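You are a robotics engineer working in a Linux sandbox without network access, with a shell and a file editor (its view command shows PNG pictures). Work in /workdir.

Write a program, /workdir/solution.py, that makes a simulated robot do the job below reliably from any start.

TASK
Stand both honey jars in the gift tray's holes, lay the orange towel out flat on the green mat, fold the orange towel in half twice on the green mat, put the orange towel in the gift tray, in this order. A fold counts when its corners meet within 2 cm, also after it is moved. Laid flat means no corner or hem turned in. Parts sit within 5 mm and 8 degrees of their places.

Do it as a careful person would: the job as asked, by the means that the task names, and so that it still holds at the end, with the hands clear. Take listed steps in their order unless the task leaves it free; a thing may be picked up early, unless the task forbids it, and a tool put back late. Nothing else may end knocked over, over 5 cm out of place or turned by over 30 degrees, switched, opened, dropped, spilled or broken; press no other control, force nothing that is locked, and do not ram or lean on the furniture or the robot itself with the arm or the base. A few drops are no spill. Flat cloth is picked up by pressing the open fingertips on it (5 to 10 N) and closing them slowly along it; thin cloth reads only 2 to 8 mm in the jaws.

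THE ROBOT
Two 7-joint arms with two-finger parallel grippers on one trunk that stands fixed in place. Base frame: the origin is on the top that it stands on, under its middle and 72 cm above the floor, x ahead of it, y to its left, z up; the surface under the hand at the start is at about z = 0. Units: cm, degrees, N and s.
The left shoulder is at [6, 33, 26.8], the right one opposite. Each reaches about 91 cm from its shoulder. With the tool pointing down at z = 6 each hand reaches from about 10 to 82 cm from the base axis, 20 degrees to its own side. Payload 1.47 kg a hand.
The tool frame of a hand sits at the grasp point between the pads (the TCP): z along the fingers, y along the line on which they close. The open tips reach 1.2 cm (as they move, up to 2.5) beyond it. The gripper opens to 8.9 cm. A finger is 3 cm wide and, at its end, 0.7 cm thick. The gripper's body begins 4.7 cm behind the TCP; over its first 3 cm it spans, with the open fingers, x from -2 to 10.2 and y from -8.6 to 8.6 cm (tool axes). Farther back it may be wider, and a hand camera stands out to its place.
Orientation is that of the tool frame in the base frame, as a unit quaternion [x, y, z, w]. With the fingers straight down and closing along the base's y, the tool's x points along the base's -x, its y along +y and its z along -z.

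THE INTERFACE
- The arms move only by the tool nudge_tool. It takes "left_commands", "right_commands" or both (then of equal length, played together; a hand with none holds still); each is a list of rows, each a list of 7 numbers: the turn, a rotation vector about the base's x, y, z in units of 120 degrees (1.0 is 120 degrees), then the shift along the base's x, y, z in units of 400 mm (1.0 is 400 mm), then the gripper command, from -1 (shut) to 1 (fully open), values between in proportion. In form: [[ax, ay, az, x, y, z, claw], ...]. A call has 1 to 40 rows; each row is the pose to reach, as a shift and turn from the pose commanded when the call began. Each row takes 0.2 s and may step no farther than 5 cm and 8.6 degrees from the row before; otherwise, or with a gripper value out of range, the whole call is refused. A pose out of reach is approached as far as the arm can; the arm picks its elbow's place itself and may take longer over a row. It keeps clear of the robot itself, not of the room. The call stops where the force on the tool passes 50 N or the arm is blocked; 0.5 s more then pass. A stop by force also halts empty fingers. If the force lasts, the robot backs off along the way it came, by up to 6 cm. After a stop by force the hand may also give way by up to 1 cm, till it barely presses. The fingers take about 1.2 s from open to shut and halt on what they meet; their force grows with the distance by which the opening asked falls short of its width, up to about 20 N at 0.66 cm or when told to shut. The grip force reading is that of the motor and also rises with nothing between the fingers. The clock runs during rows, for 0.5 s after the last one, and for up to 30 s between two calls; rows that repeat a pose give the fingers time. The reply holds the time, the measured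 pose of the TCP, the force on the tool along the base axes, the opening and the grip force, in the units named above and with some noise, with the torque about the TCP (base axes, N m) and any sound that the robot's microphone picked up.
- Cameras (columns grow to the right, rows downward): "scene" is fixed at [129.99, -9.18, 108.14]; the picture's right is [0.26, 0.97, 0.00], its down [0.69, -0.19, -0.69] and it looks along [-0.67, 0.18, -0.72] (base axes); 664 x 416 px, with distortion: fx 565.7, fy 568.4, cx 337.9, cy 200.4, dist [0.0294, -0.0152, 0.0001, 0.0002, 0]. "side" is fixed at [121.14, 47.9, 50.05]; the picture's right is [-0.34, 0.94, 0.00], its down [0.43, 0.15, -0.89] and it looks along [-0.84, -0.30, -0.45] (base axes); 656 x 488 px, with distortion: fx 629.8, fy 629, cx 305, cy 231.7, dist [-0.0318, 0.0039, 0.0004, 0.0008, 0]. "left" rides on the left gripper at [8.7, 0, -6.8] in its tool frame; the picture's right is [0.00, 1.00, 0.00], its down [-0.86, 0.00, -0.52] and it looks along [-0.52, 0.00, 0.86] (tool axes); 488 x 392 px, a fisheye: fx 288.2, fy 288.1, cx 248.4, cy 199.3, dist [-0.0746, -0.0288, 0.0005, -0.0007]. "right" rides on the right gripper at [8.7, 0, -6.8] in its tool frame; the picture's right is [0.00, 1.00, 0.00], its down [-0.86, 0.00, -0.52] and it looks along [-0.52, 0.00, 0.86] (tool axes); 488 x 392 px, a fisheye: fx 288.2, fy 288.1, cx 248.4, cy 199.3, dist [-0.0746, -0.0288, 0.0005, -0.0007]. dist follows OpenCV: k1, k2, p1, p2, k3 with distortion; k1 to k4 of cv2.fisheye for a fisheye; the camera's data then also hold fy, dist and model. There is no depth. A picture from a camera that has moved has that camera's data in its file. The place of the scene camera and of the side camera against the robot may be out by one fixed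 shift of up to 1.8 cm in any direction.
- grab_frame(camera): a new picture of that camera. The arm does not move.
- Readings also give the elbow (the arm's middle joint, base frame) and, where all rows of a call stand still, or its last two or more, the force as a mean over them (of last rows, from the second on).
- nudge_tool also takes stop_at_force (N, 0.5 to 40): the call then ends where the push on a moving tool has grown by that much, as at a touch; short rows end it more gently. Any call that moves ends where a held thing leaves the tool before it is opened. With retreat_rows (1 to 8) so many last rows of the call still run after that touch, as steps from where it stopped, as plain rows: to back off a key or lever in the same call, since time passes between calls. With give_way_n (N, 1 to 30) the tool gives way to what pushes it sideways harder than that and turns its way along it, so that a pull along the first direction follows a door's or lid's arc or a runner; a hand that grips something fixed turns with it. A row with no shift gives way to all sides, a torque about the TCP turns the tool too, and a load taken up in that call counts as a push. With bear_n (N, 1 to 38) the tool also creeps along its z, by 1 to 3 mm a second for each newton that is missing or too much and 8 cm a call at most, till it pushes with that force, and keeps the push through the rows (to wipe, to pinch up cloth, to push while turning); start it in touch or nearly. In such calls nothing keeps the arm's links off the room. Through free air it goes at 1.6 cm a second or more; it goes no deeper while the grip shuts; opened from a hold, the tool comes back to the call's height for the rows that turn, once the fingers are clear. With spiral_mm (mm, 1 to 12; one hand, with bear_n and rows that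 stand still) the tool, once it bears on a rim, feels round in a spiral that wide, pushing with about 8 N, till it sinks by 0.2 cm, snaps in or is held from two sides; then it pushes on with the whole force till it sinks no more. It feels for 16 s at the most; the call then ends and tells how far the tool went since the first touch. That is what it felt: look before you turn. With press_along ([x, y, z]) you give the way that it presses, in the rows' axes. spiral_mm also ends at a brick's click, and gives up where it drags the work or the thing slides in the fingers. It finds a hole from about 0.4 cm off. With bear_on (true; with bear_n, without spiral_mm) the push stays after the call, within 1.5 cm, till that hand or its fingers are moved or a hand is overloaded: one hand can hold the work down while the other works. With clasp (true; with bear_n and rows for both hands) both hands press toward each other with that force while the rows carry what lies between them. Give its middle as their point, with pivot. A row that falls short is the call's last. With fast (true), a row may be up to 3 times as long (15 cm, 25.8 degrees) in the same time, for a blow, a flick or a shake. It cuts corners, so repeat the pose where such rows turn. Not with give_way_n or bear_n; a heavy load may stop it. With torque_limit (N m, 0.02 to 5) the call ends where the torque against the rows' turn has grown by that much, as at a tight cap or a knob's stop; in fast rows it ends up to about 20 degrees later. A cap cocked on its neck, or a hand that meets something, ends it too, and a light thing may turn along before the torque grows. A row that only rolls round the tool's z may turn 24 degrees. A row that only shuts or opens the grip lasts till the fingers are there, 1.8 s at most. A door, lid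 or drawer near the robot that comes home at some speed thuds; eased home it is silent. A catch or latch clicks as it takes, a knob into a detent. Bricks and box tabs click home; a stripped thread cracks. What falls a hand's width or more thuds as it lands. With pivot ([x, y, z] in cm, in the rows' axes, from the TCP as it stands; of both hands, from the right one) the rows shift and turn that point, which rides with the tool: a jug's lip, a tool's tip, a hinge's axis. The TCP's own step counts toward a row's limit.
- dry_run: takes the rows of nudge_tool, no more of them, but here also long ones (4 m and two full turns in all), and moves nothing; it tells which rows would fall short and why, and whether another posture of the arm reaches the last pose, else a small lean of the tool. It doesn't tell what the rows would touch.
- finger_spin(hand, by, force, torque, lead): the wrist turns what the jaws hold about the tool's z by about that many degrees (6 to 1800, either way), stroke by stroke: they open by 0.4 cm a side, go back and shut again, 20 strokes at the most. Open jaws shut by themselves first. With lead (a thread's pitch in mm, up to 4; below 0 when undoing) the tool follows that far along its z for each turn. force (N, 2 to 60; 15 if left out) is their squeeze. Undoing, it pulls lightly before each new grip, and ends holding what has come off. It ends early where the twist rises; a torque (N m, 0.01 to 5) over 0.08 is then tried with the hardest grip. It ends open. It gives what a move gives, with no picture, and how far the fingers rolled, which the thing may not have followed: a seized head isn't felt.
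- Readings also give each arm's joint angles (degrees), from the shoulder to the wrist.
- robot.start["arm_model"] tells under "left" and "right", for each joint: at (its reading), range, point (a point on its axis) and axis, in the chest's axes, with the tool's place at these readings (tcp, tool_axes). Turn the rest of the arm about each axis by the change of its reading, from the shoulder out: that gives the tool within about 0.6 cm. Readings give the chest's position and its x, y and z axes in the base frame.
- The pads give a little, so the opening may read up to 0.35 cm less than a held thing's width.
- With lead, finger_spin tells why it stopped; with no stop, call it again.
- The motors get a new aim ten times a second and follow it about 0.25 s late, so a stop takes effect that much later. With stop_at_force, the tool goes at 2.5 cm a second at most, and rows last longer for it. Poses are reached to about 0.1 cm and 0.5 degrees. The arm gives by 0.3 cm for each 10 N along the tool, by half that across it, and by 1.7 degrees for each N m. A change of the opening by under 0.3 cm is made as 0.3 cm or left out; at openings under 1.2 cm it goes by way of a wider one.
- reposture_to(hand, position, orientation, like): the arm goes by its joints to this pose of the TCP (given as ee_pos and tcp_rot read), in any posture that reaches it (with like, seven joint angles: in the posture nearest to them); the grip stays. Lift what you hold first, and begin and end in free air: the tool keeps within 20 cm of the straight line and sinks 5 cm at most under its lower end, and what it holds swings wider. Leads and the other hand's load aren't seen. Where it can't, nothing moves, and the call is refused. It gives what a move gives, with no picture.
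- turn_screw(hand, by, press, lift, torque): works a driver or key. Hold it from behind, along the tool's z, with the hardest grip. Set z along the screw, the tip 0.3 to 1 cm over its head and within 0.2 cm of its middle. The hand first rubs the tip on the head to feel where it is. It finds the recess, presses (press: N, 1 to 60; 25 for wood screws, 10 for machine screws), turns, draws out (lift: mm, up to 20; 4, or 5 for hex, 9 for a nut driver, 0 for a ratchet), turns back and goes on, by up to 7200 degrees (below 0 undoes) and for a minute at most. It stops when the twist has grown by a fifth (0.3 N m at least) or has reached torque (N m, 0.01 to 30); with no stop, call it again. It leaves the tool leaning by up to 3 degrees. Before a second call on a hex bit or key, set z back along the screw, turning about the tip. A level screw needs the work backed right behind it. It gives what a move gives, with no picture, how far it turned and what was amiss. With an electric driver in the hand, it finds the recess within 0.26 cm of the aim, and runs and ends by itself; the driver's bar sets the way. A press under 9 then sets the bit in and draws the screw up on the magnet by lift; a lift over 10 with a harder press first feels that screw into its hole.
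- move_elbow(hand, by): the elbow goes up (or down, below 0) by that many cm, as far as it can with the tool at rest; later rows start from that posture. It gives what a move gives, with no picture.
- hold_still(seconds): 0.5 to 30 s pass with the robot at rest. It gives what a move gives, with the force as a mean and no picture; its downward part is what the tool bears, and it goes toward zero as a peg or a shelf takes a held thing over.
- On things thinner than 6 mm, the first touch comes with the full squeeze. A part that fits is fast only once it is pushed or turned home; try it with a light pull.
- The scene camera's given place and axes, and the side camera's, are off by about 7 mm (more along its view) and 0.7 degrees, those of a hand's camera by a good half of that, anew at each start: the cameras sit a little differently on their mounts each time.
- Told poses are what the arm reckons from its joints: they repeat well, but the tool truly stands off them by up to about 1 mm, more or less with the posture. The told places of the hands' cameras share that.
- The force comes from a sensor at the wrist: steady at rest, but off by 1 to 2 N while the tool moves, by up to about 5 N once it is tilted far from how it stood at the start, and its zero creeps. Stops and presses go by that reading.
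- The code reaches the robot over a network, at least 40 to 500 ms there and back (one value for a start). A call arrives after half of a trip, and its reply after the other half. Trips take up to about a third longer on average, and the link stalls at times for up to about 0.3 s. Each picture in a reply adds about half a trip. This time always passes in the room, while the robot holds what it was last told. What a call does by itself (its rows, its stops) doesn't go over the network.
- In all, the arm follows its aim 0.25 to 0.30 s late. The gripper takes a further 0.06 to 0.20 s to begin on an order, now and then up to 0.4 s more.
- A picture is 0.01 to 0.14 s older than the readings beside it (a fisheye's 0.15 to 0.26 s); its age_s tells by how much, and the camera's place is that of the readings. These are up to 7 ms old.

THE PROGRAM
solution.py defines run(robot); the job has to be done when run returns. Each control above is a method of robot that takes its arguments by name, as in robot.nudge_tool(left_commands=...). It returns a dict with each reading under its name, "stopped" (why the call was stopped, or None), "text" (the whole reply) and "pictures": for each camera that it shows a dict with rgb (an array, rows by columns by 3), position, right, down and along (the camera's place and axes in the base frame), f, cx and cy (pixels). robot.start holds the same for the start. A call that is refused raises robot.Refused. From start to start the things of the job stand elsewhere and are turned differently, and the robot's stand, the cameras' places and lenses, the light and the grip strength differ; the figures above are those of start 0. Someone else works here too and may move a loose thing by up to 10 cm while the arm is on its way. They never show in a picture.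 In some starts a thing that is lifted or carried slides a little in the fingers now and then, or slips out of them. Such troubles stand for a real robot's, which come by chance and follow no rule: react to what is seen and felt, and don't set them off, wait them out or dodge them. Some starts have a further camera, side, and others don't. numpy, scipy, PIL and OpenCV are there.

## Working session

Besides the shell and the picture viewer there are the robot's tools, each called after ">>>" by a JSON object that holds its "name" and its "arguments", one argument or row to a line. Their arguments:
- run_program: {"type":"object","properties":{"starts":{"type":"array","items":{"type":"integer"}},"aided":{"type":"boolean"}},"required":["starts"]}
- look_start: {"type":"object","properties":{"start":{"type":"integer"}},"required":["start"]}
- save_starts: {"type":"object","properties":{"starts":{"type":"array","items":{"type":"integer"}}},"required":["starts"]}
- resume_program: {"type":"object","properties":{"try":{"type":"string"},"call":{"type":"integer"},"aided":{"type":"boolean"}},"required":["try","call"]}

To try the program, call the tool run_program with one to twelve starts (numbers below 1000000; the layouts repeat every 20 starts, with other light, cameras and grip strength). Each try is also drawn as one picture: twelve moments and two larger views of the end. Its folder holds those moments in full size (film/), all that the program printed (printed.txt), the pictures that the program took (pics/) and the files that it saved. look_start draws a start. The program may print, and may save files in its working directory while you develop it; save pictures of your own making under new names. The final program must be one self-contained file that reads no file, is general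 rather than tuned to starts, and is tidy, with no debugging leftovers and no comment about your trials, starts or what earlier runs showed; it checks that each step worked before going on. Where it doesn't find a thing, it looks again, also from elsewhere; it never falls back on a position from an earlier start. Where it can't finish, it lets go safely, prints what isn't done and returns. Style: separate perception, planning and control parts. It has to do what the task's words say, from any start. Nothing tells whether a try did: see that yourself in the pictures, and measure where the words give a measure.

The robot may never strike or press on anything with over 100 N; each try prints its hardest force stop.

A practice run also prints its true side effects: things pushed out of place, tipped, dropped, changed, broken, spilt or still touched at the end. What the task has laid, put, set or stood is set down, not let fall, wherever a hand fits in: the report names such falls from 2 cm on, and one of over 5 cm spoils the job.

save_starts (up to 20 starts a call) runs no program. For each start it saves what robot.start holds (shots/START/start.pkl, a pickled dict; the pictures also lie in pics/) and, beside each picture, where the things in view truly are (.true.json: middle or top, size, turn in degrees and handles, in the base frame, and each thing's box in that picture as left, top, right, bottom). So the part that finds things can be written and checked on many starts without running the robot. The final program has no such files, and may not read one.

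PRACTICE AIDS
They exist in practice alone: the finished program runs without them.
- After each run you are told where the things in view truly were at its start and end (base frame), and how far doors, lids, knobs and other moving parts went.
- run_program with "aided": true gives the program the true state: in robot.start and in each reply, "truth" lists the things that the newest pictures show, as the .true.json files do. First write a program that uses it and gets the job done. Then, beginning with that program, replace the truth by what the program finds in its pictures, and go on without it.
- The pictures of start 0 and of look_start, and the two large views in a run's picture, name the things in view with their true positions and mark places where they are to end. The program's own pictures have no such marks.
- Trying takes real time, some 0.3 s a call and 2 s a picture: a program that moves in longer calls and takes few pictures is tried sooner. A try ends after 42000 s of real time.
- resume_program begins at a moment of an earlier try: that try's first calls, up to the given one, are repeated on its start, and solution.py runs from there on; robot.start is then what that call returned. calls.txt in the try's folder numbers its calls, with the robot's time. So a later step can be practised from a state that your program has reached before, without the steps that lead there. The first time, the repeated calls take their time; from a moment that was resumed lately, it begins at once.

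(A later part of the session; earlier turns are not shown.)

View /workdir/dev/m.png

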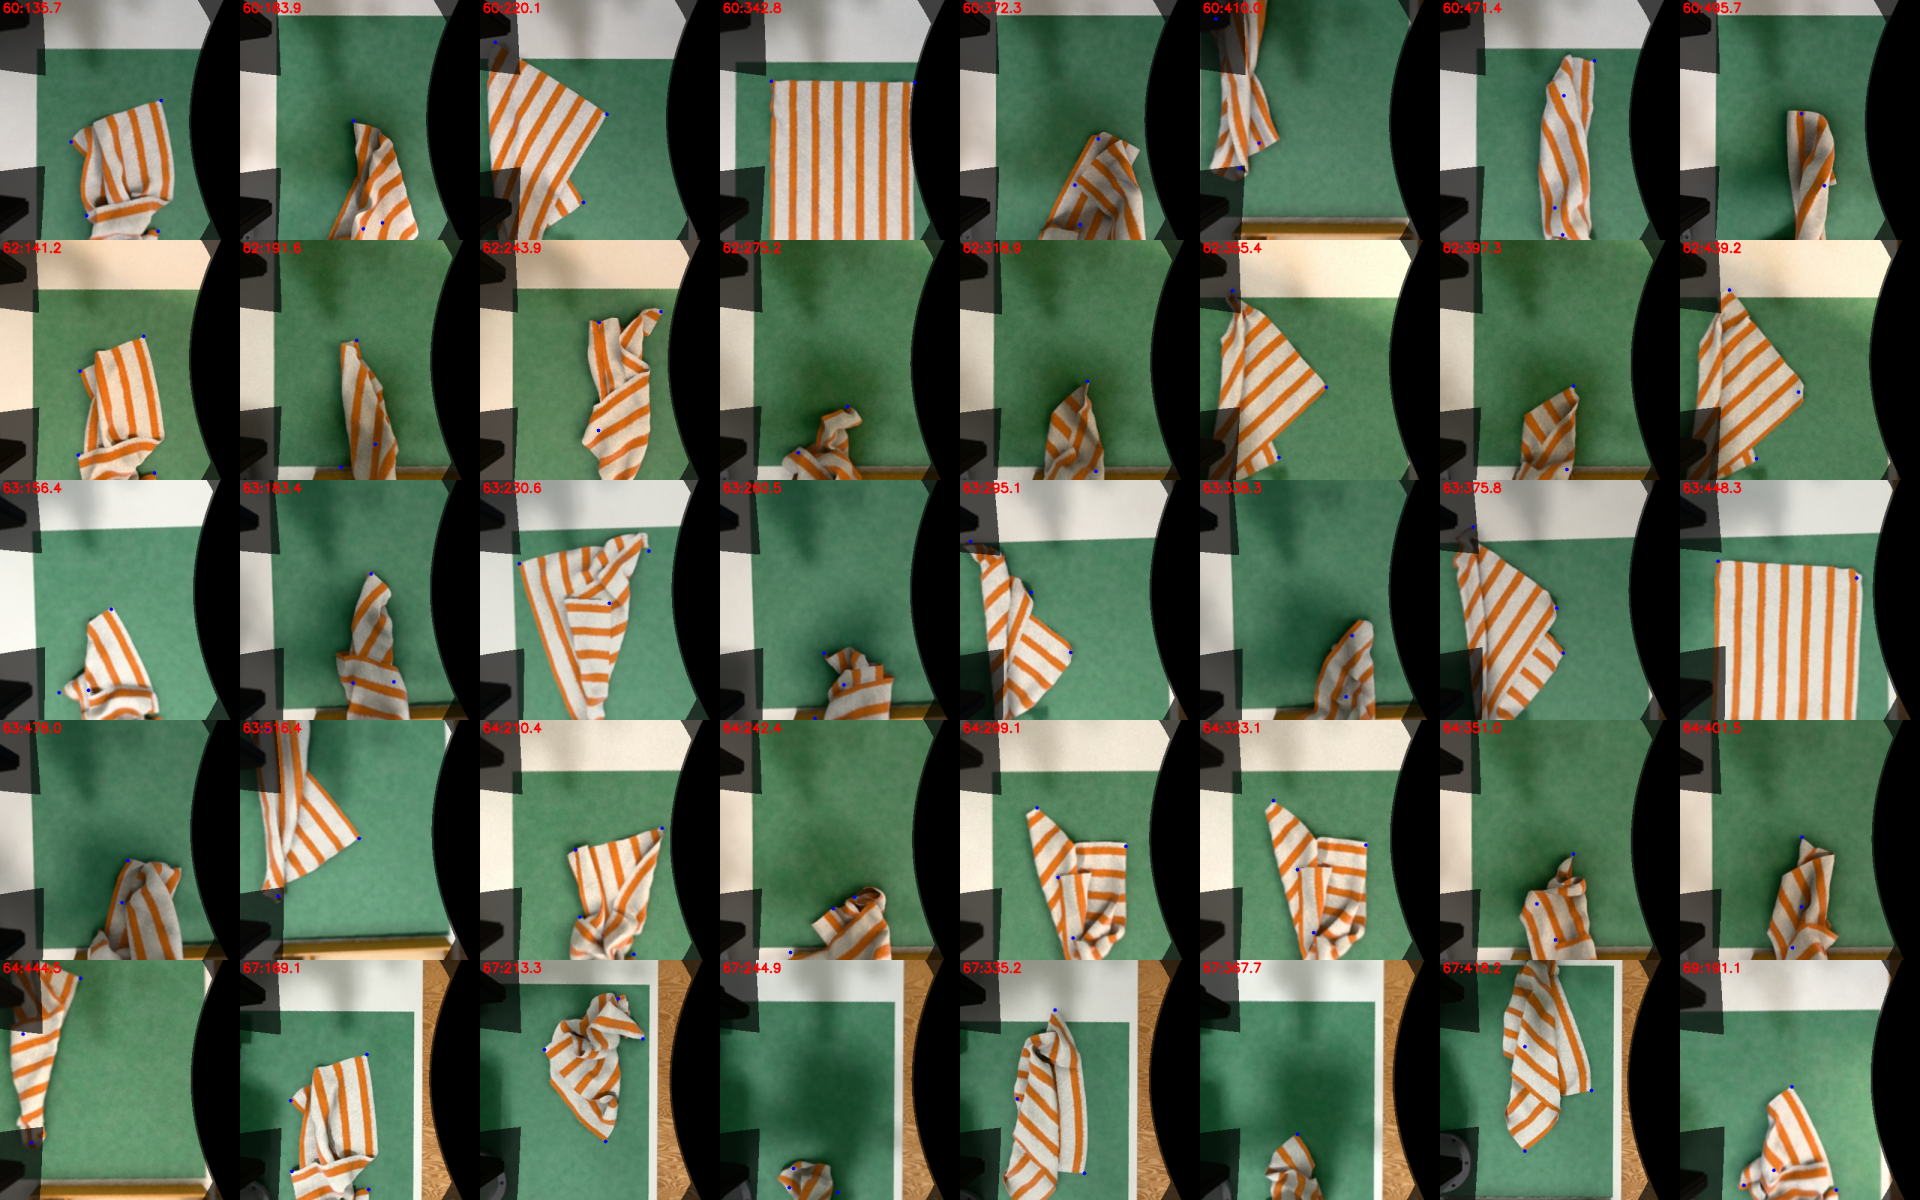

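```bash
cd /workdir && wc -l src/*.py && cat src/a_head.py && cat src/b_perception.py
```

```text
   56 src/a_head.py
  449 src/b_perception.py
  250 src/c_planning.py
  229 src/d_control.py
  488 src/e_job.py
 1472 total
"""Stand the honey jars in the gift tray, spread the towel on the mat, fold it twice and put it in the tray.

Lengths are in cm, angles in degrees, forces in N, all in the robot's base frame.
"""
from contextlib import suppress
from dataclasses import dataclass, replace
from itertools import product

import cv2
import numpy as np
from scipy.optimize import differential_evolution, least_squares
from scipy.spatial.transform import Rotation

cv2.setNumThreads(1)

HANDS = ('left', 'right')
SHOULDER = {'left': np.array([6., 33.]), 'right': np.array([6., -33.])}
FEET, FOOT_RADIUS = (*SHOULDER.values(), np.zeros(2)), 6.3
CAMERA_IN_TOOL = (8.7, 0., -6.8)
WRIST_TO_TOOL, FULL_GAP = 25.8, 8.9

JAR_RADIUS, JAR_HEIGHT, LID_RADIUS = 2.6, 7.6, 2.52
JAR_GRIP, JAR_GAP = 6.3, 7.
TRAY_SIZE, TRAY_RIM, TRAY_FLOOR = np.array([36., 21.8]), 3.6, .5
HOLES, HOLE_RADIUS, HOLE_RIM = ((-14.2, -7.), (-14.2, 7.)), 2.78, 2.5
COMPARTMENT, COMPARTMENT_SIZE = (3.5, 0.), np.array([27.5, 20.4])
TOWEL_LENGTH, TOWEL_WIDTH = 43., 31.5
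PACKET_SIZE = np.array([TOWEL_LENGTH, TOWEL_WIDTH]) / 2
STRIPE_PITCH = 4.85
ONE_LAYER = .125
ATTEMPTS = 10


class Setback(Exception):
    """A step did not come out as planned."""


def unit(v):
    return np.asarray(v, float) / (np.linalg.norm(v, axis=-1, keepdims=True) + 1e-9)


def heading(angle):
    return np.array([np.cos(np.radians(angle)), np.sin(np.radians(angle))])


def bearing(v):
    return float(np.degrees(np.arctan2(v[1], v[0])))


def normal(v):
    return np.array([-v[1], v[0]])


def nearest_turn(angle, wanted, period=180.):
    """The angle, changed by whole periods, that comes closest to the wanted one."""
    return angle + period * round((wanted - angle) / period)


# --------------------------------------------------------------- perception

@dataclass
class Rectangle:
    """A rectangle on the table; one of cloth may be out of square by its skew."""
    middle: np.ndarray
    turn: float
    size: np.ndarray
    skew: float = 0.

    def axes(self):
        return np.array([heading(self.turn), heading(self.turn + 90 + self.skew)])

    def local(self, xy):
        return (xy - self.middle) @ np.linalg.inv(self.axes())

    def place(self, x, y):
        return self.middle + np.array([x, y]) @ self.axes()

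    def outside(self, xy):
        """How far points lie beyond the nearest side; below zero inside."""
        return (np.abs(self.local(xy)) - self.size / 2).max(-1)

    def corners(self):
        return np.array([self.place(*(self.size / 2 * s)) for s in ((-1, -1), (1, -1), (1, 1), (-1, 1))])

    def crosswise(self):
        """The same rectangle with its own x where its y was."""
        return Rectangle(self.middle, self.turn + 90. + self.skew, self.size[::-1], -self.skew)

    @staticmethod
    def around(points):
        middle, size, turn = cv2.minAreaRect(np.float32(points))
        upright = nearest_turn(turn, 0., 90.)
        return Rectangle(np.array(middle), upright, np.array(size[::-1] if round((upright - turn) / 90) % 2 else size))


class View:
    """A picture of a hand's fisheye camera, taken with open fingers; mount corrects the camera's told place."""

    def __init__(self, picture, mount=np.zeros(6)):
        self.picture = picture
        told = np.array([picture['right'], picture['down'], picture['along']], float)
        self.origin = np.array(picture['position'], float) + mount[:3] @ told
        self.axes = Rotation.from_rotvec(mount[3:], degrees=True).as_matrix() @ told
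        self.focus = np.array([picture['f'], picture['fy']])
        self.centre = np.array([picture['cx'], picture['cy']])

    def bend(self, angle):
        return angle * np.polyval([*self.picture['dist'][3::-1], 1.], angle ** 2)

    def pixels(self, points):
        d = (points - self.origin) @ self.axes.T
        off = np.linalg.norm(d[..., :2], axis=-1, keepdims=True) + 1e-9
        return self.centre + self.focus * d[..., :2] / off * self.bend(np.minimum(np.arctan2(off, d[..., 2:]), 1.2))

    def on_level(self, pixels, z=0.):
        d = (pixels - self.centre) / self.focus
        off = np.linalg.norm(d, axis=-1, keepdims=True) + 1e-9
        angles = np.linspace(0, 1.2, 240)
        rays = np.concatenate([d / off * np.tan(np.interp(off, self.bend(angles), angles)), np.ones_like(off)], -1)
        rays = rays @ self.axes
        return self.origin[:2] + rays[..., :2] * (z - self.origin[2]) / np.minimum(rays[..., 2:], -1e-3)

    def shows(self, pixels):
        """Whether the pixels lie in the picture and clear of the hand's own fingers and body."""
        across, down = np.moveaxis(pixels - self.centre, -1, 0)
        framed = ((pixels > 2) & (pixels < np.array(self.picture['rgb'].shape[1::-1]) - 3)).all(-1)
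        return framed & (np.hypot(across, down) < 245) & (down < 142) & ((down < 36) | (np.abs(across) < 72))


class Plan:
    """A view redrawn as seen from straight above, true to scale for what lies at the height z."""

    def __init__(self, view, middle, reach, z=0., cell=.15):
        steps = np.arange(-reach, reach, cell)
        self.cell, self.z, self.first = cell, z, np.asarray(middle) - reach
        self.xy = np.stack(np.meshgrid(steps, steps), -1) + middle
        pixels = view.pixels(np.dstack([self.xy, np.full(self.xy.shape[:2], z)]))
        self.seen = view.shows(pixels)
        self.rgb = cv2.remap(np.float32(view.picture['rgb']), np.float32(pixels), None, cv2.INTER_LINEAR)

    def disc(self, width):
        return cv2.getStructuringElement(cv2.MORPH_ELLIPSE, (int(width / self.cell) | 1,) * 2)

    def morph(self, mask, how, width):
        return cv2.morphologyEx(np.uint8(mask), how, self.disc(width)) > 0

    def blur(self, image, width):
        return cv2.GaussianBlur(np.float32(image), (0, 0), width / self.cell)

    def outline(self, mask):
        return self.first + self.cell * largest_outline(mask)


def largest_outline(mask):
    outlines = cv2.findContours(np.uint8(mask), cv2.RETR_EXTERNAL, cv2.CHAIN_APPROX_NONE)[0]
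    return max(outlines, key=cv2.contourArea)[:, 0].astype(float) if outlines else np.zeros((0, 2))


def is_green(rgb, white=1.03):
    """white is the ratio of green to red that white things have in this light."""
    red, green, blue = np.moveaxis(np.float32(rgb), -1, 0)
    return (green > 1.2 * white * red + 3) & (green > 1.02 * blue + 2)


def warmth(rgb):
    """Near 0 for white and grey, about 0.25 for pale wood, over 0.5 for orange and gold."""
    return (rgb[..., 0] - rgb[..., 2]) / (rgb[..., 0] + rgb[..., 2] + 10.)


def is_orange(rgb):
    return (warmth(rgb) > .38) & (rgb[..., 0] > 1.25 * rgb[..., 1])


def snap_to_edge(rgb, pixels):
    """Moves pixels near an edge of the mat's green to the steepest place of that edge."""
    red = cv2.GaussianBlur(np.float32(rgb[..., 0]), (0, 0), .9)
    slope = np.dstack([cv2.Sobel(red, cv2.CV_32F, 1, 0), cv2.Sobel(red, cv2.CV_32F, 0, 1)])
    offsets = np.linspace(-2.5, 2.5, 11)
    for _ in range(2):
        across = cv2.remap(slope, np.float32(pixels[None]), None, cv2.INTER_LINEAR)[0]
        across /= np.linalg.norm(across, axis=1, keepdims=True) + 1e-6
        samples = cv2.remap(slope, np.float32(pixels + offsets[:, None, None] * across), None, cv2.INTER_LINEAR)
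        weight = np.maximum((samples * across).sum(-1), 0) ** 3 + 1e-6
        pixels = pixels + (offsets @ weight / weight.sum(0))[:, None] * across
    return pixels


def mat_edge(view):
    """Pixels on the outline of the green area."""
    pixels = largest_outline(is_green(cv2.GaussianBlur(view.picture['rgb'], (0, 0), .8)))[::4]
    pixels = pixels[view.shows(pixels)]
    return snap_to_edge(view.picture['rgb'], pixels) if len(pixels) else pixels


def mat_points(view):
    return view.on_level(mat_edge(view))


def rough_mat(view):
    points = mat_points(view)
    return Rectangle.around(points) if len(points) > 60 else None


def fit_mat(pictures, mat):
    """Fits the mat's sides and the cameras' mounts to one another; pictures is a list of (hand, picture)."""
    edges = [mat_edge(View(picture)) for _, picture in pictures]

    def unpack(p):
        return Rectangle(p[:2], p[2], p[3:5]), dict(zip(HANDS, p[5:].reshape(2, 6)))

    def misfit(p):
        sides, mounts = unpack(p)
        return [sides.outside(View(picture, mounts[hand]).on_level(edge))
                for (hand, picture), edge in zip(pictures, edges)]

    p = np.r_[mat.middle, mat.turn, mat.size, np.zeros(12)]
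    for slack in (3., 1., .4, .25):
        near = np.abs(np.concatenate(misfit(p))) < slack
        p = least_squares(lambda q: np.r_[np.concatenate(misfit(q))[near], .3 * q[5:]], p,
                          loss='soft_l1', f_scale=slack / 4, max_nfev=12).x
    return unpack(p)


def find_brink(view, mat):
    """The x at which the table ends, beyond the mat."""
    first = mat.middle[0] + mat.size[0] / 2 + .7
    plan = Plan(view, (first + 6., mat.middle[1]), 6., cell=.1)
    steps = np.linalg.norm(np.diff(np.median(plan.blur(plan.rgb, .2), axis=0), axis=0), axis=1)
    return first + plan.cell * (steps.argmax() + .5)


def edge_directions(plan):
    """For each cell twice the direction of its edge, as a complex number of size 1 where the edge is clear."""
    shades = np.log(plan.blur(plan.rgb, plan.cell) + 8)
    slope = cv2.Sobel(shades, cv2.CV_32F, 1, 0) + 1j * cv2.Sobel(shades, cv2.CV_32F, 0, 1)
    edges = (slope ** 2).sum(-1)
    return edges / (np.abs(edges) + .05) * plan.seen


def ring(radius, middle=(0., 0.)):
    """A drawing of a circle: its points and their normals as complex numbers."""
    spokes = np.exp(2j * np.pi * np.arange(0, 1, .01 / radius))
    return complex(*middle) + radius * spokes, spokes


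def frame(size, middle=(0., 0.)):
    corners = Rectangle(np.array(middle), 0., np.array(size)).corners() @ [1, 1j]
    sides = [np.linspace(a, b, int(8 * abs(b - a))) for a, b in zip(corners, np.roll(corners, -1))]
    return np.concatenate(sides), np.concatenate([np.full(len(s), 1j * np.exp(1j * np.angle(s[1] - s[0]))) for s in sides])


def match(plan, edges, points, normals):
    """How well a drawing fits the edges at each cell, from -1 to 1."""
    half = int(np.abs(np.r_[points.real, points.imag]).max() / plan.cell) + 4
    stencil = np.zeros((2 * half + 1,) * 2, complex)
    cells = np.int32(np.round([points.imag / plan.cell, points.real / plan.cell])) + half
    np.add.at(stencil, tuple(cells), normals ** 2 / len(points))
    return sum(cv2.filter2D(np.float32(part(edges)), -1, plan.blur(part(stencil), .9 * plan.cell),
                            borderType=cv2.BORDER_CONSTANT) for part in (np.real, np.imag))


def best_fit(plan, fit, step):
    """The highest score that fit(turn) gives to any cell, with its place and turn."""
    def best_of(turns):
        scores = ((fit(turn), turn) for turn in turns)
        score, turn = max(scores, key=lambda pair: pair[0].max())
        return score.max(), plan.xy[np.unravel_index(score.argmax(), score.shape)], turn

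    return best_of(best_of(range(-180, 180, step))[2] + step * np.linspace(-.6, .6, 11))


def circles(plan, radius, least):
    """Middles of round edges of that radius, the clearest first."""
    score = match(plan, edge_directions(plan), *ring(radius))
    peaks = np.argwhere((score > least) & (score >= cv2.dilate(score, plan.disc(4 * radius))))
    found = []
    for row, column in sorted(peaks, key=lambda peak: -score[tuple(peak)]):
        top = np.s_[max(row - 3, 0):row + 4, max(column - 3, 0):column + 4]
        weight = np.maximum(score[top] - .85 * score[row, column], 0)
        found.append(np.tensordot(weight, plan.xy[top], 2) / weight.sum())
    return found


def find_tray(view):
    """The tray by its rim and its holes, which lie at its own minus x end; None if it isn't seen well."""
    plan = Plan(view, view.origin[:2], 45., TRAY_RIM - .3, .35)
    edges = edge_directions(plan)
    parts = [frame(TRAY_SIZE)] + [ring(HOLE_RADIUS, hole) for hole in HOLES]
    points, normals = (np.concatenate(part) for part in zip(*parts))

    def fit(turn):
        spin = np.exp(1j * np.radians(turn))
        return match(plan, edges, points * spin, normals * spin)

    score, middle, turn = best_fit(plan, fit, 4)
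    tray = Rectangle(middle, turn, TRAY_SIZE)
    wooden = np.mean(warmth(plan.rgb[plan.seen & (tray.outside(plan.xy) < 0)]) > .03) > .7
    return tray if score > .5 and wooden else None


def find_hole(view, near):
    found = circles(Plan(view, near, 5., HOLE_RIM, .1), HOLE_RADIUS, .3)
    return next((hole for hole in found if np.linalg.norm(hole - near) < 1.2), None)


def find_lids(view, near, reach, z=JAR_HEIGHT):
    """Middles of golden lids at the height z."""
    plan = Plan(view, near, reach, z, .1 if reach < 16 else .15)
    lids = []
    for middle in circles(plan, LID_RADIUS, .6):
        red, green, blue = plan.blur(plan.rgb, .15)[np.linalg.norm(plan.xy - middle, axis=-1) < .8 * LID_RADIUS].T + 1
        if np.mean(green / blue) > 1.06 and .85 < np.mean(red / green) < 1.42 and np.std(red / green) < .09:
            lids.append(middle)
    return lids


def honey_and_gold(plan):
    """How much each cell looks like honey and like a lid, from 0 to 1."""
    warm, red = plan.seen * warmth(plan.rgb), plan.rgb[..., 0] + 1.
    yellow = np.interp(plan.rgb[..., 1] / red, [.68, .84], [0., 1.])
    bright = np.interp(red / np.percentile(red, 80), [.4, .6], [0., 1.])
    return np.interp(warm, [.42, .66], [0., 1.]) * (1 - yellow) * bright, np.interp(warm, [.25, .47], [0., 1.]) * yellow


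def jar_drawing(lid_first):
    """Starts and ends of strokes along a jar's edges, spots on its honey and spots on its lid.

    z is the jar's axis and x faces the viewer, who sees either its lid or its base.
    """
    def circle(angles, heights, radius):
        return np.array([[*(radius * heading(angle)), z] for angle in angles for z in heights])

    def edges(by):
        front, whole = np.arange(-85, 90, 17) + 10 * by, np.arange(0, 360, 12) + 10 * by
        return np.r_[circle(whole if lid_first else front, [3.8], LID_RADIUS), circle(front, [2.6], LID_RADIUS),
                     circle(front, [1.8], 2.35), circle(front if lid_first else whole, [-3.5], 2.35),
                     circle((-85, 85), np.linspace(-3.2, 1.5, 12) + by, 2.4)]

    face, flank = np.arange(0, 360, 45), np.linspace(-60, 60, 8)
    honey = circle(flank, [-2.], 2.4) if lid_first else circle(face, [-3.5], 1.6)
    lid = circle(face, [3.8], 1.6) if lid_first else circle(flank, [3.4], LID_RADIUS)
    return edges(-.1), edges(.1), np.r_[honey, circle(flank, (-3., 0.), 2.4)], np.r_[lid, circle(flank, [3.2], LID_RADIUS)]


def fit_jar(views, near, reach, standing):
    """The middle of a jar that rests any way up near that place, and its axis toward the lid; or None."""
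    plans = [Plan(view, near, reach + 10., 4.5, .14) for view in views]
    cues = [plan.blur(np.dstack([edges.real, edges.imag, *honey_and_gold(plan)]), .2)
            for plan, edges in zip(plans, map(edge_directions, plans))]
    drawings = np.array([np.concatenate(jar_drawing(lid_first)) for lid_first in (False, True)])
    parts = np.cumsum([len(part) for part in jar_drawing(True)])[:-1]

    def score(view, plan, cue, middle, axis):
        sight = view.origin - middle
        side, points = unit(np.cross(axis, sight)), drawings[np.int8((sight * axis).sum(1) > 0)]
        rays = points @ np.stack([np.cross(side, axis), side, axis], 1) - sight[:, None]
        xy = view.origin[:2] + rays[..., :2] * (plan.z - view.origin[2]) / rays[..., 2:]
        seen = cv2.remap(cue, np.float32((xy - plan.first) / plan.cell), None, cv2.INTER_LINEAR)
        starts, ends, honey, lid = np.split(np.dstack([seen, xy]), parts, 1)
        edges = -(starts[..., :2] @ [1, 1j] * (unit((ends - starts)[..., 4:]) @ [1, -1j]) ** 2).real
        return edges.mean(1) + .7 * np.sqrt(honey[..., 2].mean(1) * lid[..., 3].mean(1))

    def misfit(p):
        middle, axis = p[:3].T, unit(p[3:].T)
        taken = sum(np.linalg.norm(middle[:, :2] - jar, axis=1) < 4.5 for jar in standing)
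        sunk = JAR_HEIGHT / 2 * np.abs(axis[:, 2]) + JAR_RADIUS * np.hypot(*axis[:, :2].T) > middle[:, 2] + .7
        return taken + sunk - np.mean([score(*each, middle, axis) for each in zip(views, plans, cues)], axis=0)

    bounds = [*zip(near - reach, near + reach), (2.2, 7.8), (-1., 1.), (-1., 1.), (-1., 1.)]
    best = min((differential_evolution(misfit, bounds, maxiter=70, popsize=40, seed=seed, polish=False,
                                       updating='deferred', vectorized=True) for seed in range(len(views))),
               key=lambda fit: fit.fun)
    return (best.x[:3], unit(best.x[3:])) if best.fun < -.65 else None


def find_stray_jars(view, standing):
    """Roughly where jars seem to rest, any way up, apart from the standing ones."""
    plan = Plan(view, view.origin[:2], 36., JAR_HEIGHT / 2, .25)
    density = plan.blur(sum(honey_and_gold(plan)), 1.5)
    for jar in standing:
        density[np.linalg.norm(plan.xy - view.on_level(view.pixels(np.r_[jar, JAR_GRIP]), plan.z), axis=-1) < 4.5] = 0.
    peaks = (density > .2) & (density >= cv2.dilate(density, plan.disc(7.)))
    fits = (fit_jar([view], near, 3., standing) for near in plan.xy[peaks][np.argsort(-density[peaks])][:4])
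    return [fit[0][:2] for fit in fits if fit]


def find_heap(view, mat, tray):
    """The place where orange stripes lie thickest on the table, or None."""
    plan = Plan(view, view.origin[:2], 45., 2., .25)
    warm = warmth(plan.blur(plan.rgb, .2))
    pale_or_green = (warm < .22) & (plan.rgb.max(-1) > 45) & plan.seen
    table = plan.morph(plan.morph(pale_or_green, cv2.MORPH_OPEN, .8), cv2.MORPH_CLOSE, 5.)
    stripes = is_orange(plan.rgb) & table & plan.seen & (tray.outside(plan.xy) > 2.5) & (mat.outside(plan.xy) < 30)
    density = plan.blur(stripes, 3.)
    return plan.xy[np.unravel_index(density.argmax(), density.shape)] if density.max() > .08 else None


def clear_of_robot(xy):
    return np.min([np.linalg.norm(xy - foot, axis=-1) for foot in FEET], axis=0) - FOOT_RADIUS


def stripe_bearing(view, xy):
    """The bearing of the towel's stripes round that place, from -90 to 90; they run along its long hems."""
    return np.degrees(np.angle(-edge_directions(Plan(view, xy, 3.5, 1.)).sum())) / 2


class Silhouette:
    """The outline of the towel, from the cells of a plan that it covers; edge is the part that is seen sharply."""

    def __init__(self, plan, cloth, sharp):
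        cells = largest_outline(cloth).astype(int)
        self.outline = plan.first + plan.cell * cells
        self.inside, self.warmth = plan.xy[cloth], warmth(plan.rgb[cloth])
        self.edge = self.outline[sharp[cells[:, 1], cells[:, 0]]]
        if len(self.edge) < 80:
            raise Setback('the towel is not where it should be')

    def tip(self, direction):
        """The point that sticks out farthest in that direction, and the way from it into the cloth."""
        tip = self.outline[np.argmax(self.outline @ direction)]
        return tip, unit(self.inside[np.linalg.norm(self.inside - tip, axis=1) < 4.5].mean(0) - tip)

    def rectangle(self, size):
        """The rectangle of about that size that fits the edge best."""
        rough = Rectangle.around(self.outline)

        def unpack(p):
            return Rectangle(p[:2], p[2], p[3:5], p[5])

        def misfit(p):
            return np.r_[unpack(p).outside(self.edge), .7 * (p[3:5] - size), .1 * p[5]]

        return unpack(least_squares(misfit, np.r_[rough.middle, rough.turn, rough.size, 0.], loss='soft_l1', f_scale=.2).x)

    def missing(self, corner):
        return np.linalg.norm(self.outline - corner, axis=1).min()

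    def flaw(self, sheet):
        """How far the towel's edge strays from the rectangle at most."""
        return np.abs(sheet.outside(self.edge)).max()

    def sides(self, sheet, end):
        """How far the towel reaches to the right and to the left of the sheet's middle line, at its end -1 or 1."""
        x, y = sheet.local(self.edge).T
        y = y[np.abs(x - end * (sheet.size[0] / 2 - 2.5)) < 3.]
        return np.array([-y.min(initial=0.), y.max(initial=0.)])

    def stripe_phase(self, xy, inward):
        """Where the top layer's stripes lie, going inward from that point of a long hem, as a complex number."""
        depth, along = ((self.inside - xy) @ np.c_[inward, normal(inward)]).T
        window = (np.abs(depth - STRIPE_PITCH) < STRIPE_PITCH / 2) & (np.abs(along) < 1.2)
        if not window.any():
            raise Setback('the towel is out of shape')
        return (self.warmth[window] - self.warmth[window].mean()) @ np.exp(2j * np.pi * depth[window] / STRIPE_PITCH)

    def shortfall(self, packet, end, hem_phase):
        """How far a packet's top or bottom layer ends short of its open side, at its end -1 or 1.

        The top layer shows it by its stripes. The bottom one is as long as what the top one leaves of the width.
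        """
        sides = self.sides(packet, end)
        phase = self.stripe_phase(packet.place(end * (packet.size[0] / 2 - 2.), -sides[0]), packet.axes()[1])
        top = (np.angle(phase / hem_phase, deg=True) / 360 * STRIPE_PITCH + 1.) % STRIPE_PITCH - 1.
        return top, 2 * sides.sum() - top - TOWEL_WIDTH


def towel_on_mat(view, mat, brink, z=.3):
    """The towel's silhouette: on the mat what isn't green, beside it what is striped."""
    plan = Plan(view, mat.middle, 32., z)
    rgb = plan.blur(plan.rgb, .12)
    clear = plan.seen & (clear_of_robot(plan.xy) > .8) & (plan.xy[..., 0] > SHOULDER['left'][0] + 2.)
    field = clear & (mat.outside(plan.xy) < -.5)
    beside = clear & ~field & (plan.xy < [brink - .5, mat.middle[1] + 20.]).all(-1) & (plan.xy[..., 0] > 15.)
    red, green, _ = np.r_[rgb[field & ~is_green(rgb) & ~is_orange(rgb)], np.ones((1, 3))].T
    cloth = plan.morph(field & ~is_green(rgb, np.median(green / (red + .01))), cv2.MORPH_OPEN, .7)
    cloth &= plan.morph(plan.morph(cloth, cv2.MORPH_OPEN, 1.7), cv2.MORPH_DILATE, 3.5)
    stripes = plan.morph(beside & is_orange(rgb), cv2.MORPH_OPEN, .4)
    cloth |= beside & plan.morph(cloth | stripes, cv2.MORPH_CLOSE, 8.)
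    towel = Silhouette(plan, cloth, plan.morph(field, cv2.MORPH_ERODE, .5))
    pixels = view.pixels(np.c_[towel.edge, np.full(len(towel.edge), z)])
    towel.edge = view.on_level(snap_to_edge(view.picture['rgb'], pixels), z)
    return towel


def towel_in_tray(view, compartment):
    """The towel's silhouette: what is paler or redder than the tray's wooden floor."""
    plan = Plan(view, compartment.middle, 19., TRAY_FLOOR + .6)
    shade = np.log(plan.blur(plan.rgb, .12) + 5.) @ [1., -1., 0.]
    floor = plan.seen & (compartment.outside(plan.xy) < -.2)
    white, orange = np.percentile(shade[floor], [10, 95])
    share = (shade - white) / max(orange - white, .2)
    wood = np.median(np.r_[share[floor & (np.abs(share - .4) < .25)], .35])
    cloth = plan.morph(floor & (share < .4 * wood), cv2.MORPH_OPEN, .6)
    cloth |= floor & plan.morph(cloth, cv2.MORPH_DILATE, 7.) & (share > .4 + .6 * wood)
    return Silhouette(plan, plan.morph(plan.morph(cloth, cv2.MORPH_CLOSE, 1.8), cv2.MORPH_OPEN, .9), floor)


def is_even(sides, sheet):
    """Whether a sheet, lifted a little by its middle line, has drawn in all its layers alike at both ends."""
    return np.abs(np.diff(sides)).max() < 1.5 and np.max(sides) < sheet.size[1] / 2 - 1.3


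def is_neat(cloth, folded, size):
    """Whether the layers of a folded towel cover one another: any that is out of place adds to the outline."""
    return cloth.flaw(folded) < 1.3 and np.abs(folded.size - size).max() < 1.
```

```bash
cd /workdir && cat src/c_planning.py
```

```text
# ----------------------------------------------------------------- planning

def pose(xy, z, yaw=180., lean=(0., 0.), gap=0.):
    """A hand's pose. At yaw 180 its camera is on the far side; lean is where and how far the fingers point."""
    return np.array([xy[0], xy[1], z, yaw, lean[0], lean[1], gap], float)


def changed(old, xy=None, z=None, yaw=None, lean=None, gap=None, shift=(0., 0., 0.)):
    new = old.copy()
    for part, value in ((slice(0, 2), xy), (2, z), (3, yaw), (slice(4, 6), lean), (6, gap)):
        if value is not None:
            new[part] = value
    new[:3] += shift
    return new


def raised(old, by):
    return changed(old, shift=(0., 0., by))


def orientation(p):
    lean = Rotation.from_rotvec([p[5], -p[4], 0], degrees=True)
    return lean * Rotation.from_euler('z', p[3], degrees=True) * Rotation.from_quat([0, 1, 0, 0])


def pose_of(xyz, turned, yaw, gap):
    """The pose of a hand at that place and in that orientation; of its yaws, the one nearest to the given one."""
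    fingers = turned.apply([0, 0, 1])
    lean = unit(fingers[:2]) * np.degrees(np.arccos(np.clip(-fingers[2], -1, 1)))
    upright = Rotation.from_rotvec([-lean[1], lean[0], 0], degrees=True) * turned
    return pose(xyz, xyz[2], nearest_turn(bearing(upright.apply([-1, 0, 0])), yaw, 360.), lean, gap)


def nearest_hand(xy):
    return min(HANDS, key=lambda hand: np.linalg.norm(xy - SHOULDER[hand]))


def easy_yaw(hand, xy):
    """The yaw at which the wrist is in the middle of its range."""
    return bearing(xy - SHOULDER[hand]) + 180.


def lean_to_reach(hand, xy):
    """Close to its shoulder or to the trunk a hand has to point its fingers toward them."""
    inward = SHOULDER[hand] - xy
    return (unit(inward) * np.interp(np.linalg.norm(inward), [11., 14., 22.], [36., 22., 0.])
            - unit(xy) * np.interp(np.linalg.norm(xy), [8., 15.], [20., 0.]))


def fingertips(hand, xy, height=0., yaw=180., gap=0., lean=(0., 0.)):
    """The pose that has the fingertips at that height over xy."""
    p = pose(xy, height, yaw, lean + lean_to_reach(hand, np.asarray(xy)), gap)
    length = np.interp(gap, [4., 5., 6., 7., 8., FULL_GAP], [2.5, 2.4, 2.25, 2., 1.65, 1.2])
    p[:3] -= orientation(p).apply([0, 0, length])
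    return raised(p, np.abs(orientation(p).as_matrix()[2, :2]) @ [1.2, .7])


def watching(xy, height, yaw=180., pitch=13.):
    """The pose that has the camera at that height over xy; at a pitch of 31 it looks straight down."""
    p = pose(xy, height, yaw, -pitch * heading(yaw), FULL_GAP)
    p[:3] -= orientation(p).apply(CAMERA_IN_TOOL)
    return p


def parked(hand):
    return pose(SHOULDER[hand] * [1, 1.55] + [25, 0], 28., gap=FULL_GAP)


def way_round(hand, start, goal, height, parts=5):
    """Up to the height, in an arc round the shoulder, and down to the goal."""
    def polar(p):
        out = p[:2] - SHOULDER[hand]
        lean = complex(*p[4:6]) / complex(*heading(p[3]))
        return np.array([np.linalg.norm(out), bearing(out), max(p[2], height), p[3], lean.real, lean.imag])

    way = [changed(start, z=max(start[2], height))]
    for radius, azimuth, z, yaw, ahead, aside in np.linspace(polar(start), polar(goal), parts + 1)[1:]:
        lean = ahead * heading(yaw) + aside * heading(yaw + 90)
        way.append(pose(SHOULDER[hand] + radius * heading(azimuth), z, yaw, lean, goal[6]))
    return way + [goal]


def jar_walls(jars):
    return np.array([[*(jar + JAR_RADIUS * heading(angle)), z]
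                     for jar in jars for angle in range(0, 360, 20) for z in (4., 6., 8.1)]).reshape(-1, 3)


def compartment_of(tray):
    return Rectangle(tray.place(*COMPARTMENT), nearest_turn(tray.turn, 0.), COMPARTMENT_SIZE)


def tray_rims(tray):
    return np.concatenate([np.linspace([*a, TRAY_RIM], [*b, TRAY_RIM], 40)
                           for corners in (tray.corners(), compartment_of(tray).corners())
                           for a, b in zip(corners, np.roll(corners, 1, 0))])


def clearance(grip, obstacles):
    """The room between the open gripper at that pose and those points."""
    points = (obstacles - grip[:3]) @ orientation(grip).as_matrix()
    boxes = (([-1.5, -4.6, 0.], [1.5, 4.6, 2.5]), ([-1.5, -6., -2.], [1.5, 6., 0.]),
             ([-2., -8.6, -4.7], [2., 8.6, -2.]), ([-2., -8.6, -12.], [12., 8.6, -4.7]))
    return min(np.linalg.norm(points - np.clip(points, low, high), axis=1).min(initial=2.) for low, high in boxes)


def jar_grips(hand, jar, hole, others):
    """Pairs of poses, for taking the jar and for setting it in the hole, that keep it upright; the best first."""
    def choices(place, z, pitch):
        needed = lean_to_reach(hand, place)
        for off in range(-90, 91, 15):
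            yaw = easy_yaw(hand, place) + off
            grip = pose(place, z, yaw, pitch * heading(yaw), JAR_GAP)
            room = clearance(grip, jar_walls(others))
            if room > .4 and grip[4:6] @ unit(needed) >= np.linalg.norm(needed) - 2:
                yield abs(off) / 30 - 2 * room, grip

    pairs = [(pitch / 5 + cost + more, take, put) for pitch in (0., 12., 20., 26., 32.)
             for cost, take in choices(jar, JAR_GRIP, pitch)
             for more, put in choices(hole, JAR_GRIP + TRAY_FLOOR, pitch)]
    return [pair[1:] for pair in sorted(pairs, key=lambda pair: pair[0])]


def rightings(hand, middle, axis, spot, obstacles):
    """Pairs of poses for taking a fallen jar and for holding it over the spot, turned by up to 90 degrees toward upright."""
    tilt, easy = np.degrees(np.arccos(axis[2])), easy_yaw(hand, middle[:2])
    turn, needed = tilt if tilt < 80 else 90. if tilt < 105 else tilt - 90., lean_to_reach(hand, middle[:2])
    lids = [bearing(axis)] if 15 < tilt < 165 else easy + np.array([180., 135., 225., 90., 270.])
    for side, lid, depth in product((1, -1), lids, (1., 1.9)):
        yaw = nearest_turn(lid + 90. + 90. * side, easy, 360.)
        pitch = np.clip(needed @ heading(yaw), side * turn - 70., side * turn + 45.)
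        take = pose(middle[:2], middle[2], yaw, needed + (pitch - needed @ heading(yaw)) * heading(yaw), JAR_GAP)
        take[:3] += (.3 + axis[2]) * axis - orientation(take).apply([0, 0, depth])
        if abs(yaw - easy) < 150. and clearance(take, obstacles) > .15:
            pitch -= side * turn
            yaw = easy_yaw(hand, spot) - 90. * (pitch < -15.)
            yield take, pose(spot, 9., yaw, pitch * heading(yaw))


def freeing(hand, middle, axis, spot, obstacles):
    """Poses between which the fingers, astride a lying jar, slide it into the open."""
    offsets = middle[:2] - obstacles[:, :2]
    distances = np.linalg.norm(offsets, axis=1)
    shift = 3.5 * unit(unit(distances ** -4) @ offsets) if distances.min() < 8. else 6. * unit(spot - middle[:2])
    yaw = nearest_turn(bearing(axis), easy_yaw(hand, middle[:2]))
    return [fingertips(hand, xy, middle[2] + .75 * JAR_RADIUS, yaw, 3.5) for xy in (middle[:2], middle[:2] + shift)]


def distance_to_way(way, xy):
    points = np.concatenate([np.linspace(a[:2], b[:2], 8) for a, b in zip(way, way[1:])])
    return np.linalg.norm(points - xy, axis=1).min()


def both_hands(middle, span, height, line=-90., yaw=180., lean=(0., 0.), gap=0.):
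    """Poses for both hands, span apart; line is the bearing from the left fingertips to the right ones."""
    half = heading(line) * span / 2
    return {hand: fingertips(hand, middle + side * half, height, yaw, gap, lean) for hand, side in zip(HANDS, (-1, 1))}


def in_turn(*stations):
    """Joins poses for several hands into a way for each."""
    return {hand: [station[hand] for station in stations] for hand in stations[0]}


def tip_grip(hand, tip, inward, gap):
    """The pose for pinching a corner that lies alone."""
    at = tip + (gap / 2 + .2) * inward
    return fingertips(hand, at, 0., nearest_turn(bearing(inward) + 90., (easy_yaw(hand, at) + 180) / 2), gap)


def laying_down(start, end, span, hanging):
    """Stations that trail cloth from both hands, from start toward end.

    The way sinks at 45 degrees, but less steeply while the cloth touches down, so that its hem is drawn out.
    """
    length, along, drop = np.linalg.norm(end - start), unit(end - start), hanging + 1.2
    spare = max(length - drop, 3.)
    for part in np.linspace(0, 1, 9):
        done = min(part * drop + spare * np.interp(part, [0, .25, 1], [0, .6, 1]), length)
        yield both_hands(start + along * done, span, hanging + 2. - part * drop)


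def wrists_have_room(station):
    wrists = {hand: (p[:3] - orientation(p).apply([0, 0, WRIST_TO_TOOL]))[:2] for hand, p in station.items()}
    return all(np.linalg.norm(wrist - SHOULDER[hand]) > 21.5 and np.linalg.norm(wrist) > 14.5
               for hand, wrist in wrists.items())


def combing(sheet, span, brink, crease, most_roll):
    """Stations that take a sheet, lifted by its middle line, to lie doubled with its crease at that place.

    The halves are turned to face the robot, hung over the table's edge and drawn back across it, which keeps
    them straight and together. The hands roll toward the halves, so that the outer one isn't drawn shorter.
    """
    hanging, y = sheet.size[1] / 2, crease[1]

    def across(x, height, roll):
        return both_hands(np.array([x, y]), span, height, yaw=90., lean=(roll, 0.))

    roll = next((roll for roll in range(most_roll, 0, -5) if wrists_have_room(across(crease[0], 1., roll))), 0)
    turning = np.linspace([*sheet.middle, sheet.turn], [min(brink - 8., 46.), y, -90.], 7)
    return [*(both_hands(np.array(xy), span, hanging + 1.5, line, line + 180.) for *xy, line in turning),
            *[across(brink + 3., hanging + 1.5, most_roll + 10.)] * 3, across(brink + 3., .57 * hanging, most_roll + 10.),
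            across(brink - .77 * hanging, .57 * hanging, roll + 10.), across(crease[0], 1., roll)]


def pressing_out(hand, packet, height):
    """Pairs of poses in which one finger holds the packet while the other strokes its hem away from the spine."""
    def astride(behind_spine, gap):
        spot = packet.place(2. - packet.size[0] / 2, packet.size[1] / 2 - behind_spine - gap / 2)
        return fingertips(hand, spot, height, nearest_turn(packet.turn, 135.), gap)

    return [(astride(1.4, 4.5), astride(1.4, 7.5)), (astride(6., 3.), astride(6., 8.))]


def raising_spine(packet):
    """The right hand's poses for pinching a pleat into the packet's closed corner and for holding that up."""
    spot, outward = packet.place(*(packet.size / 2 - [4.2, 1.3])), heading(packet.turn + 90.)
    return [fingertips('right', spot, height, packet.turn + 90., gap, pitch * outward)
            for height, gap, pitch in ((.3, 6.8, 15.), (8.5, 0., 40.))]


def clamping_spine(packet, pleat):
    """The left hand's way to have the spine between its fingers, where that hangs below the raised pleat."""
    hanging = orientation(pose((0, 0), 0, packet.turn + 90., 25. * heading(packet.turn + 90.)))
    hanging *= Rotation.from_euler('x', -15., degrees=True)
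    turned = hanging * Rotation.from_euler('y', 90., degrees=True)
    return [pose_of(pleat + hanging.apply([inward, 0., below]), turned, packet.turn + 90., 6.)
            for inward, below in ((-8.6, 1.5), (-6.6, 4.2), (-.6, 4.2))]


def over_the_rim(held, compartment):
    """The low way on which a packet, held by its spine at that place, is drawn into the compartment from its side."""
    def rolled(xy, height, roll):
        return fingertips('left', xy, height, compartment.turn + 180., lean=-roll * compartment.axes()[1])

    return [rolled(held + [2., 3.], 5., 40.)] + [
        rolled(compartment.place(0., y), height, roll)
        for y, height, roll in ((-19.6, 5, 30), (-13.6, 9, 35), (-7.6, 10, 45), (-2.6, 8, 45), (2.6, 5, 40), (5.4, 1.8, 25))]


def spreading_place(mat):
    """Where the towel is to lie flat: far out on the mat, and a little askew if it has to pass the robot's foot."""
    size = np.array([TOWEL_WIDTH, TOWEL_LENGTH])
    far, right = min(mat.corners()[:, 0].max() - 3.7, 56.), mat.corners()[:, 1].min() + 3.
    foot = SHOULDER['left'][0] + FOOT_RADIUS
    if far - TOWEL_WIDTH > foot:
        return Rectangle(size / 2 + [far - TOWEL_WIDTH, right], 0., size)
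    return Rectangle(size / 2 + [foot - 1.3, right], -5., size)
```

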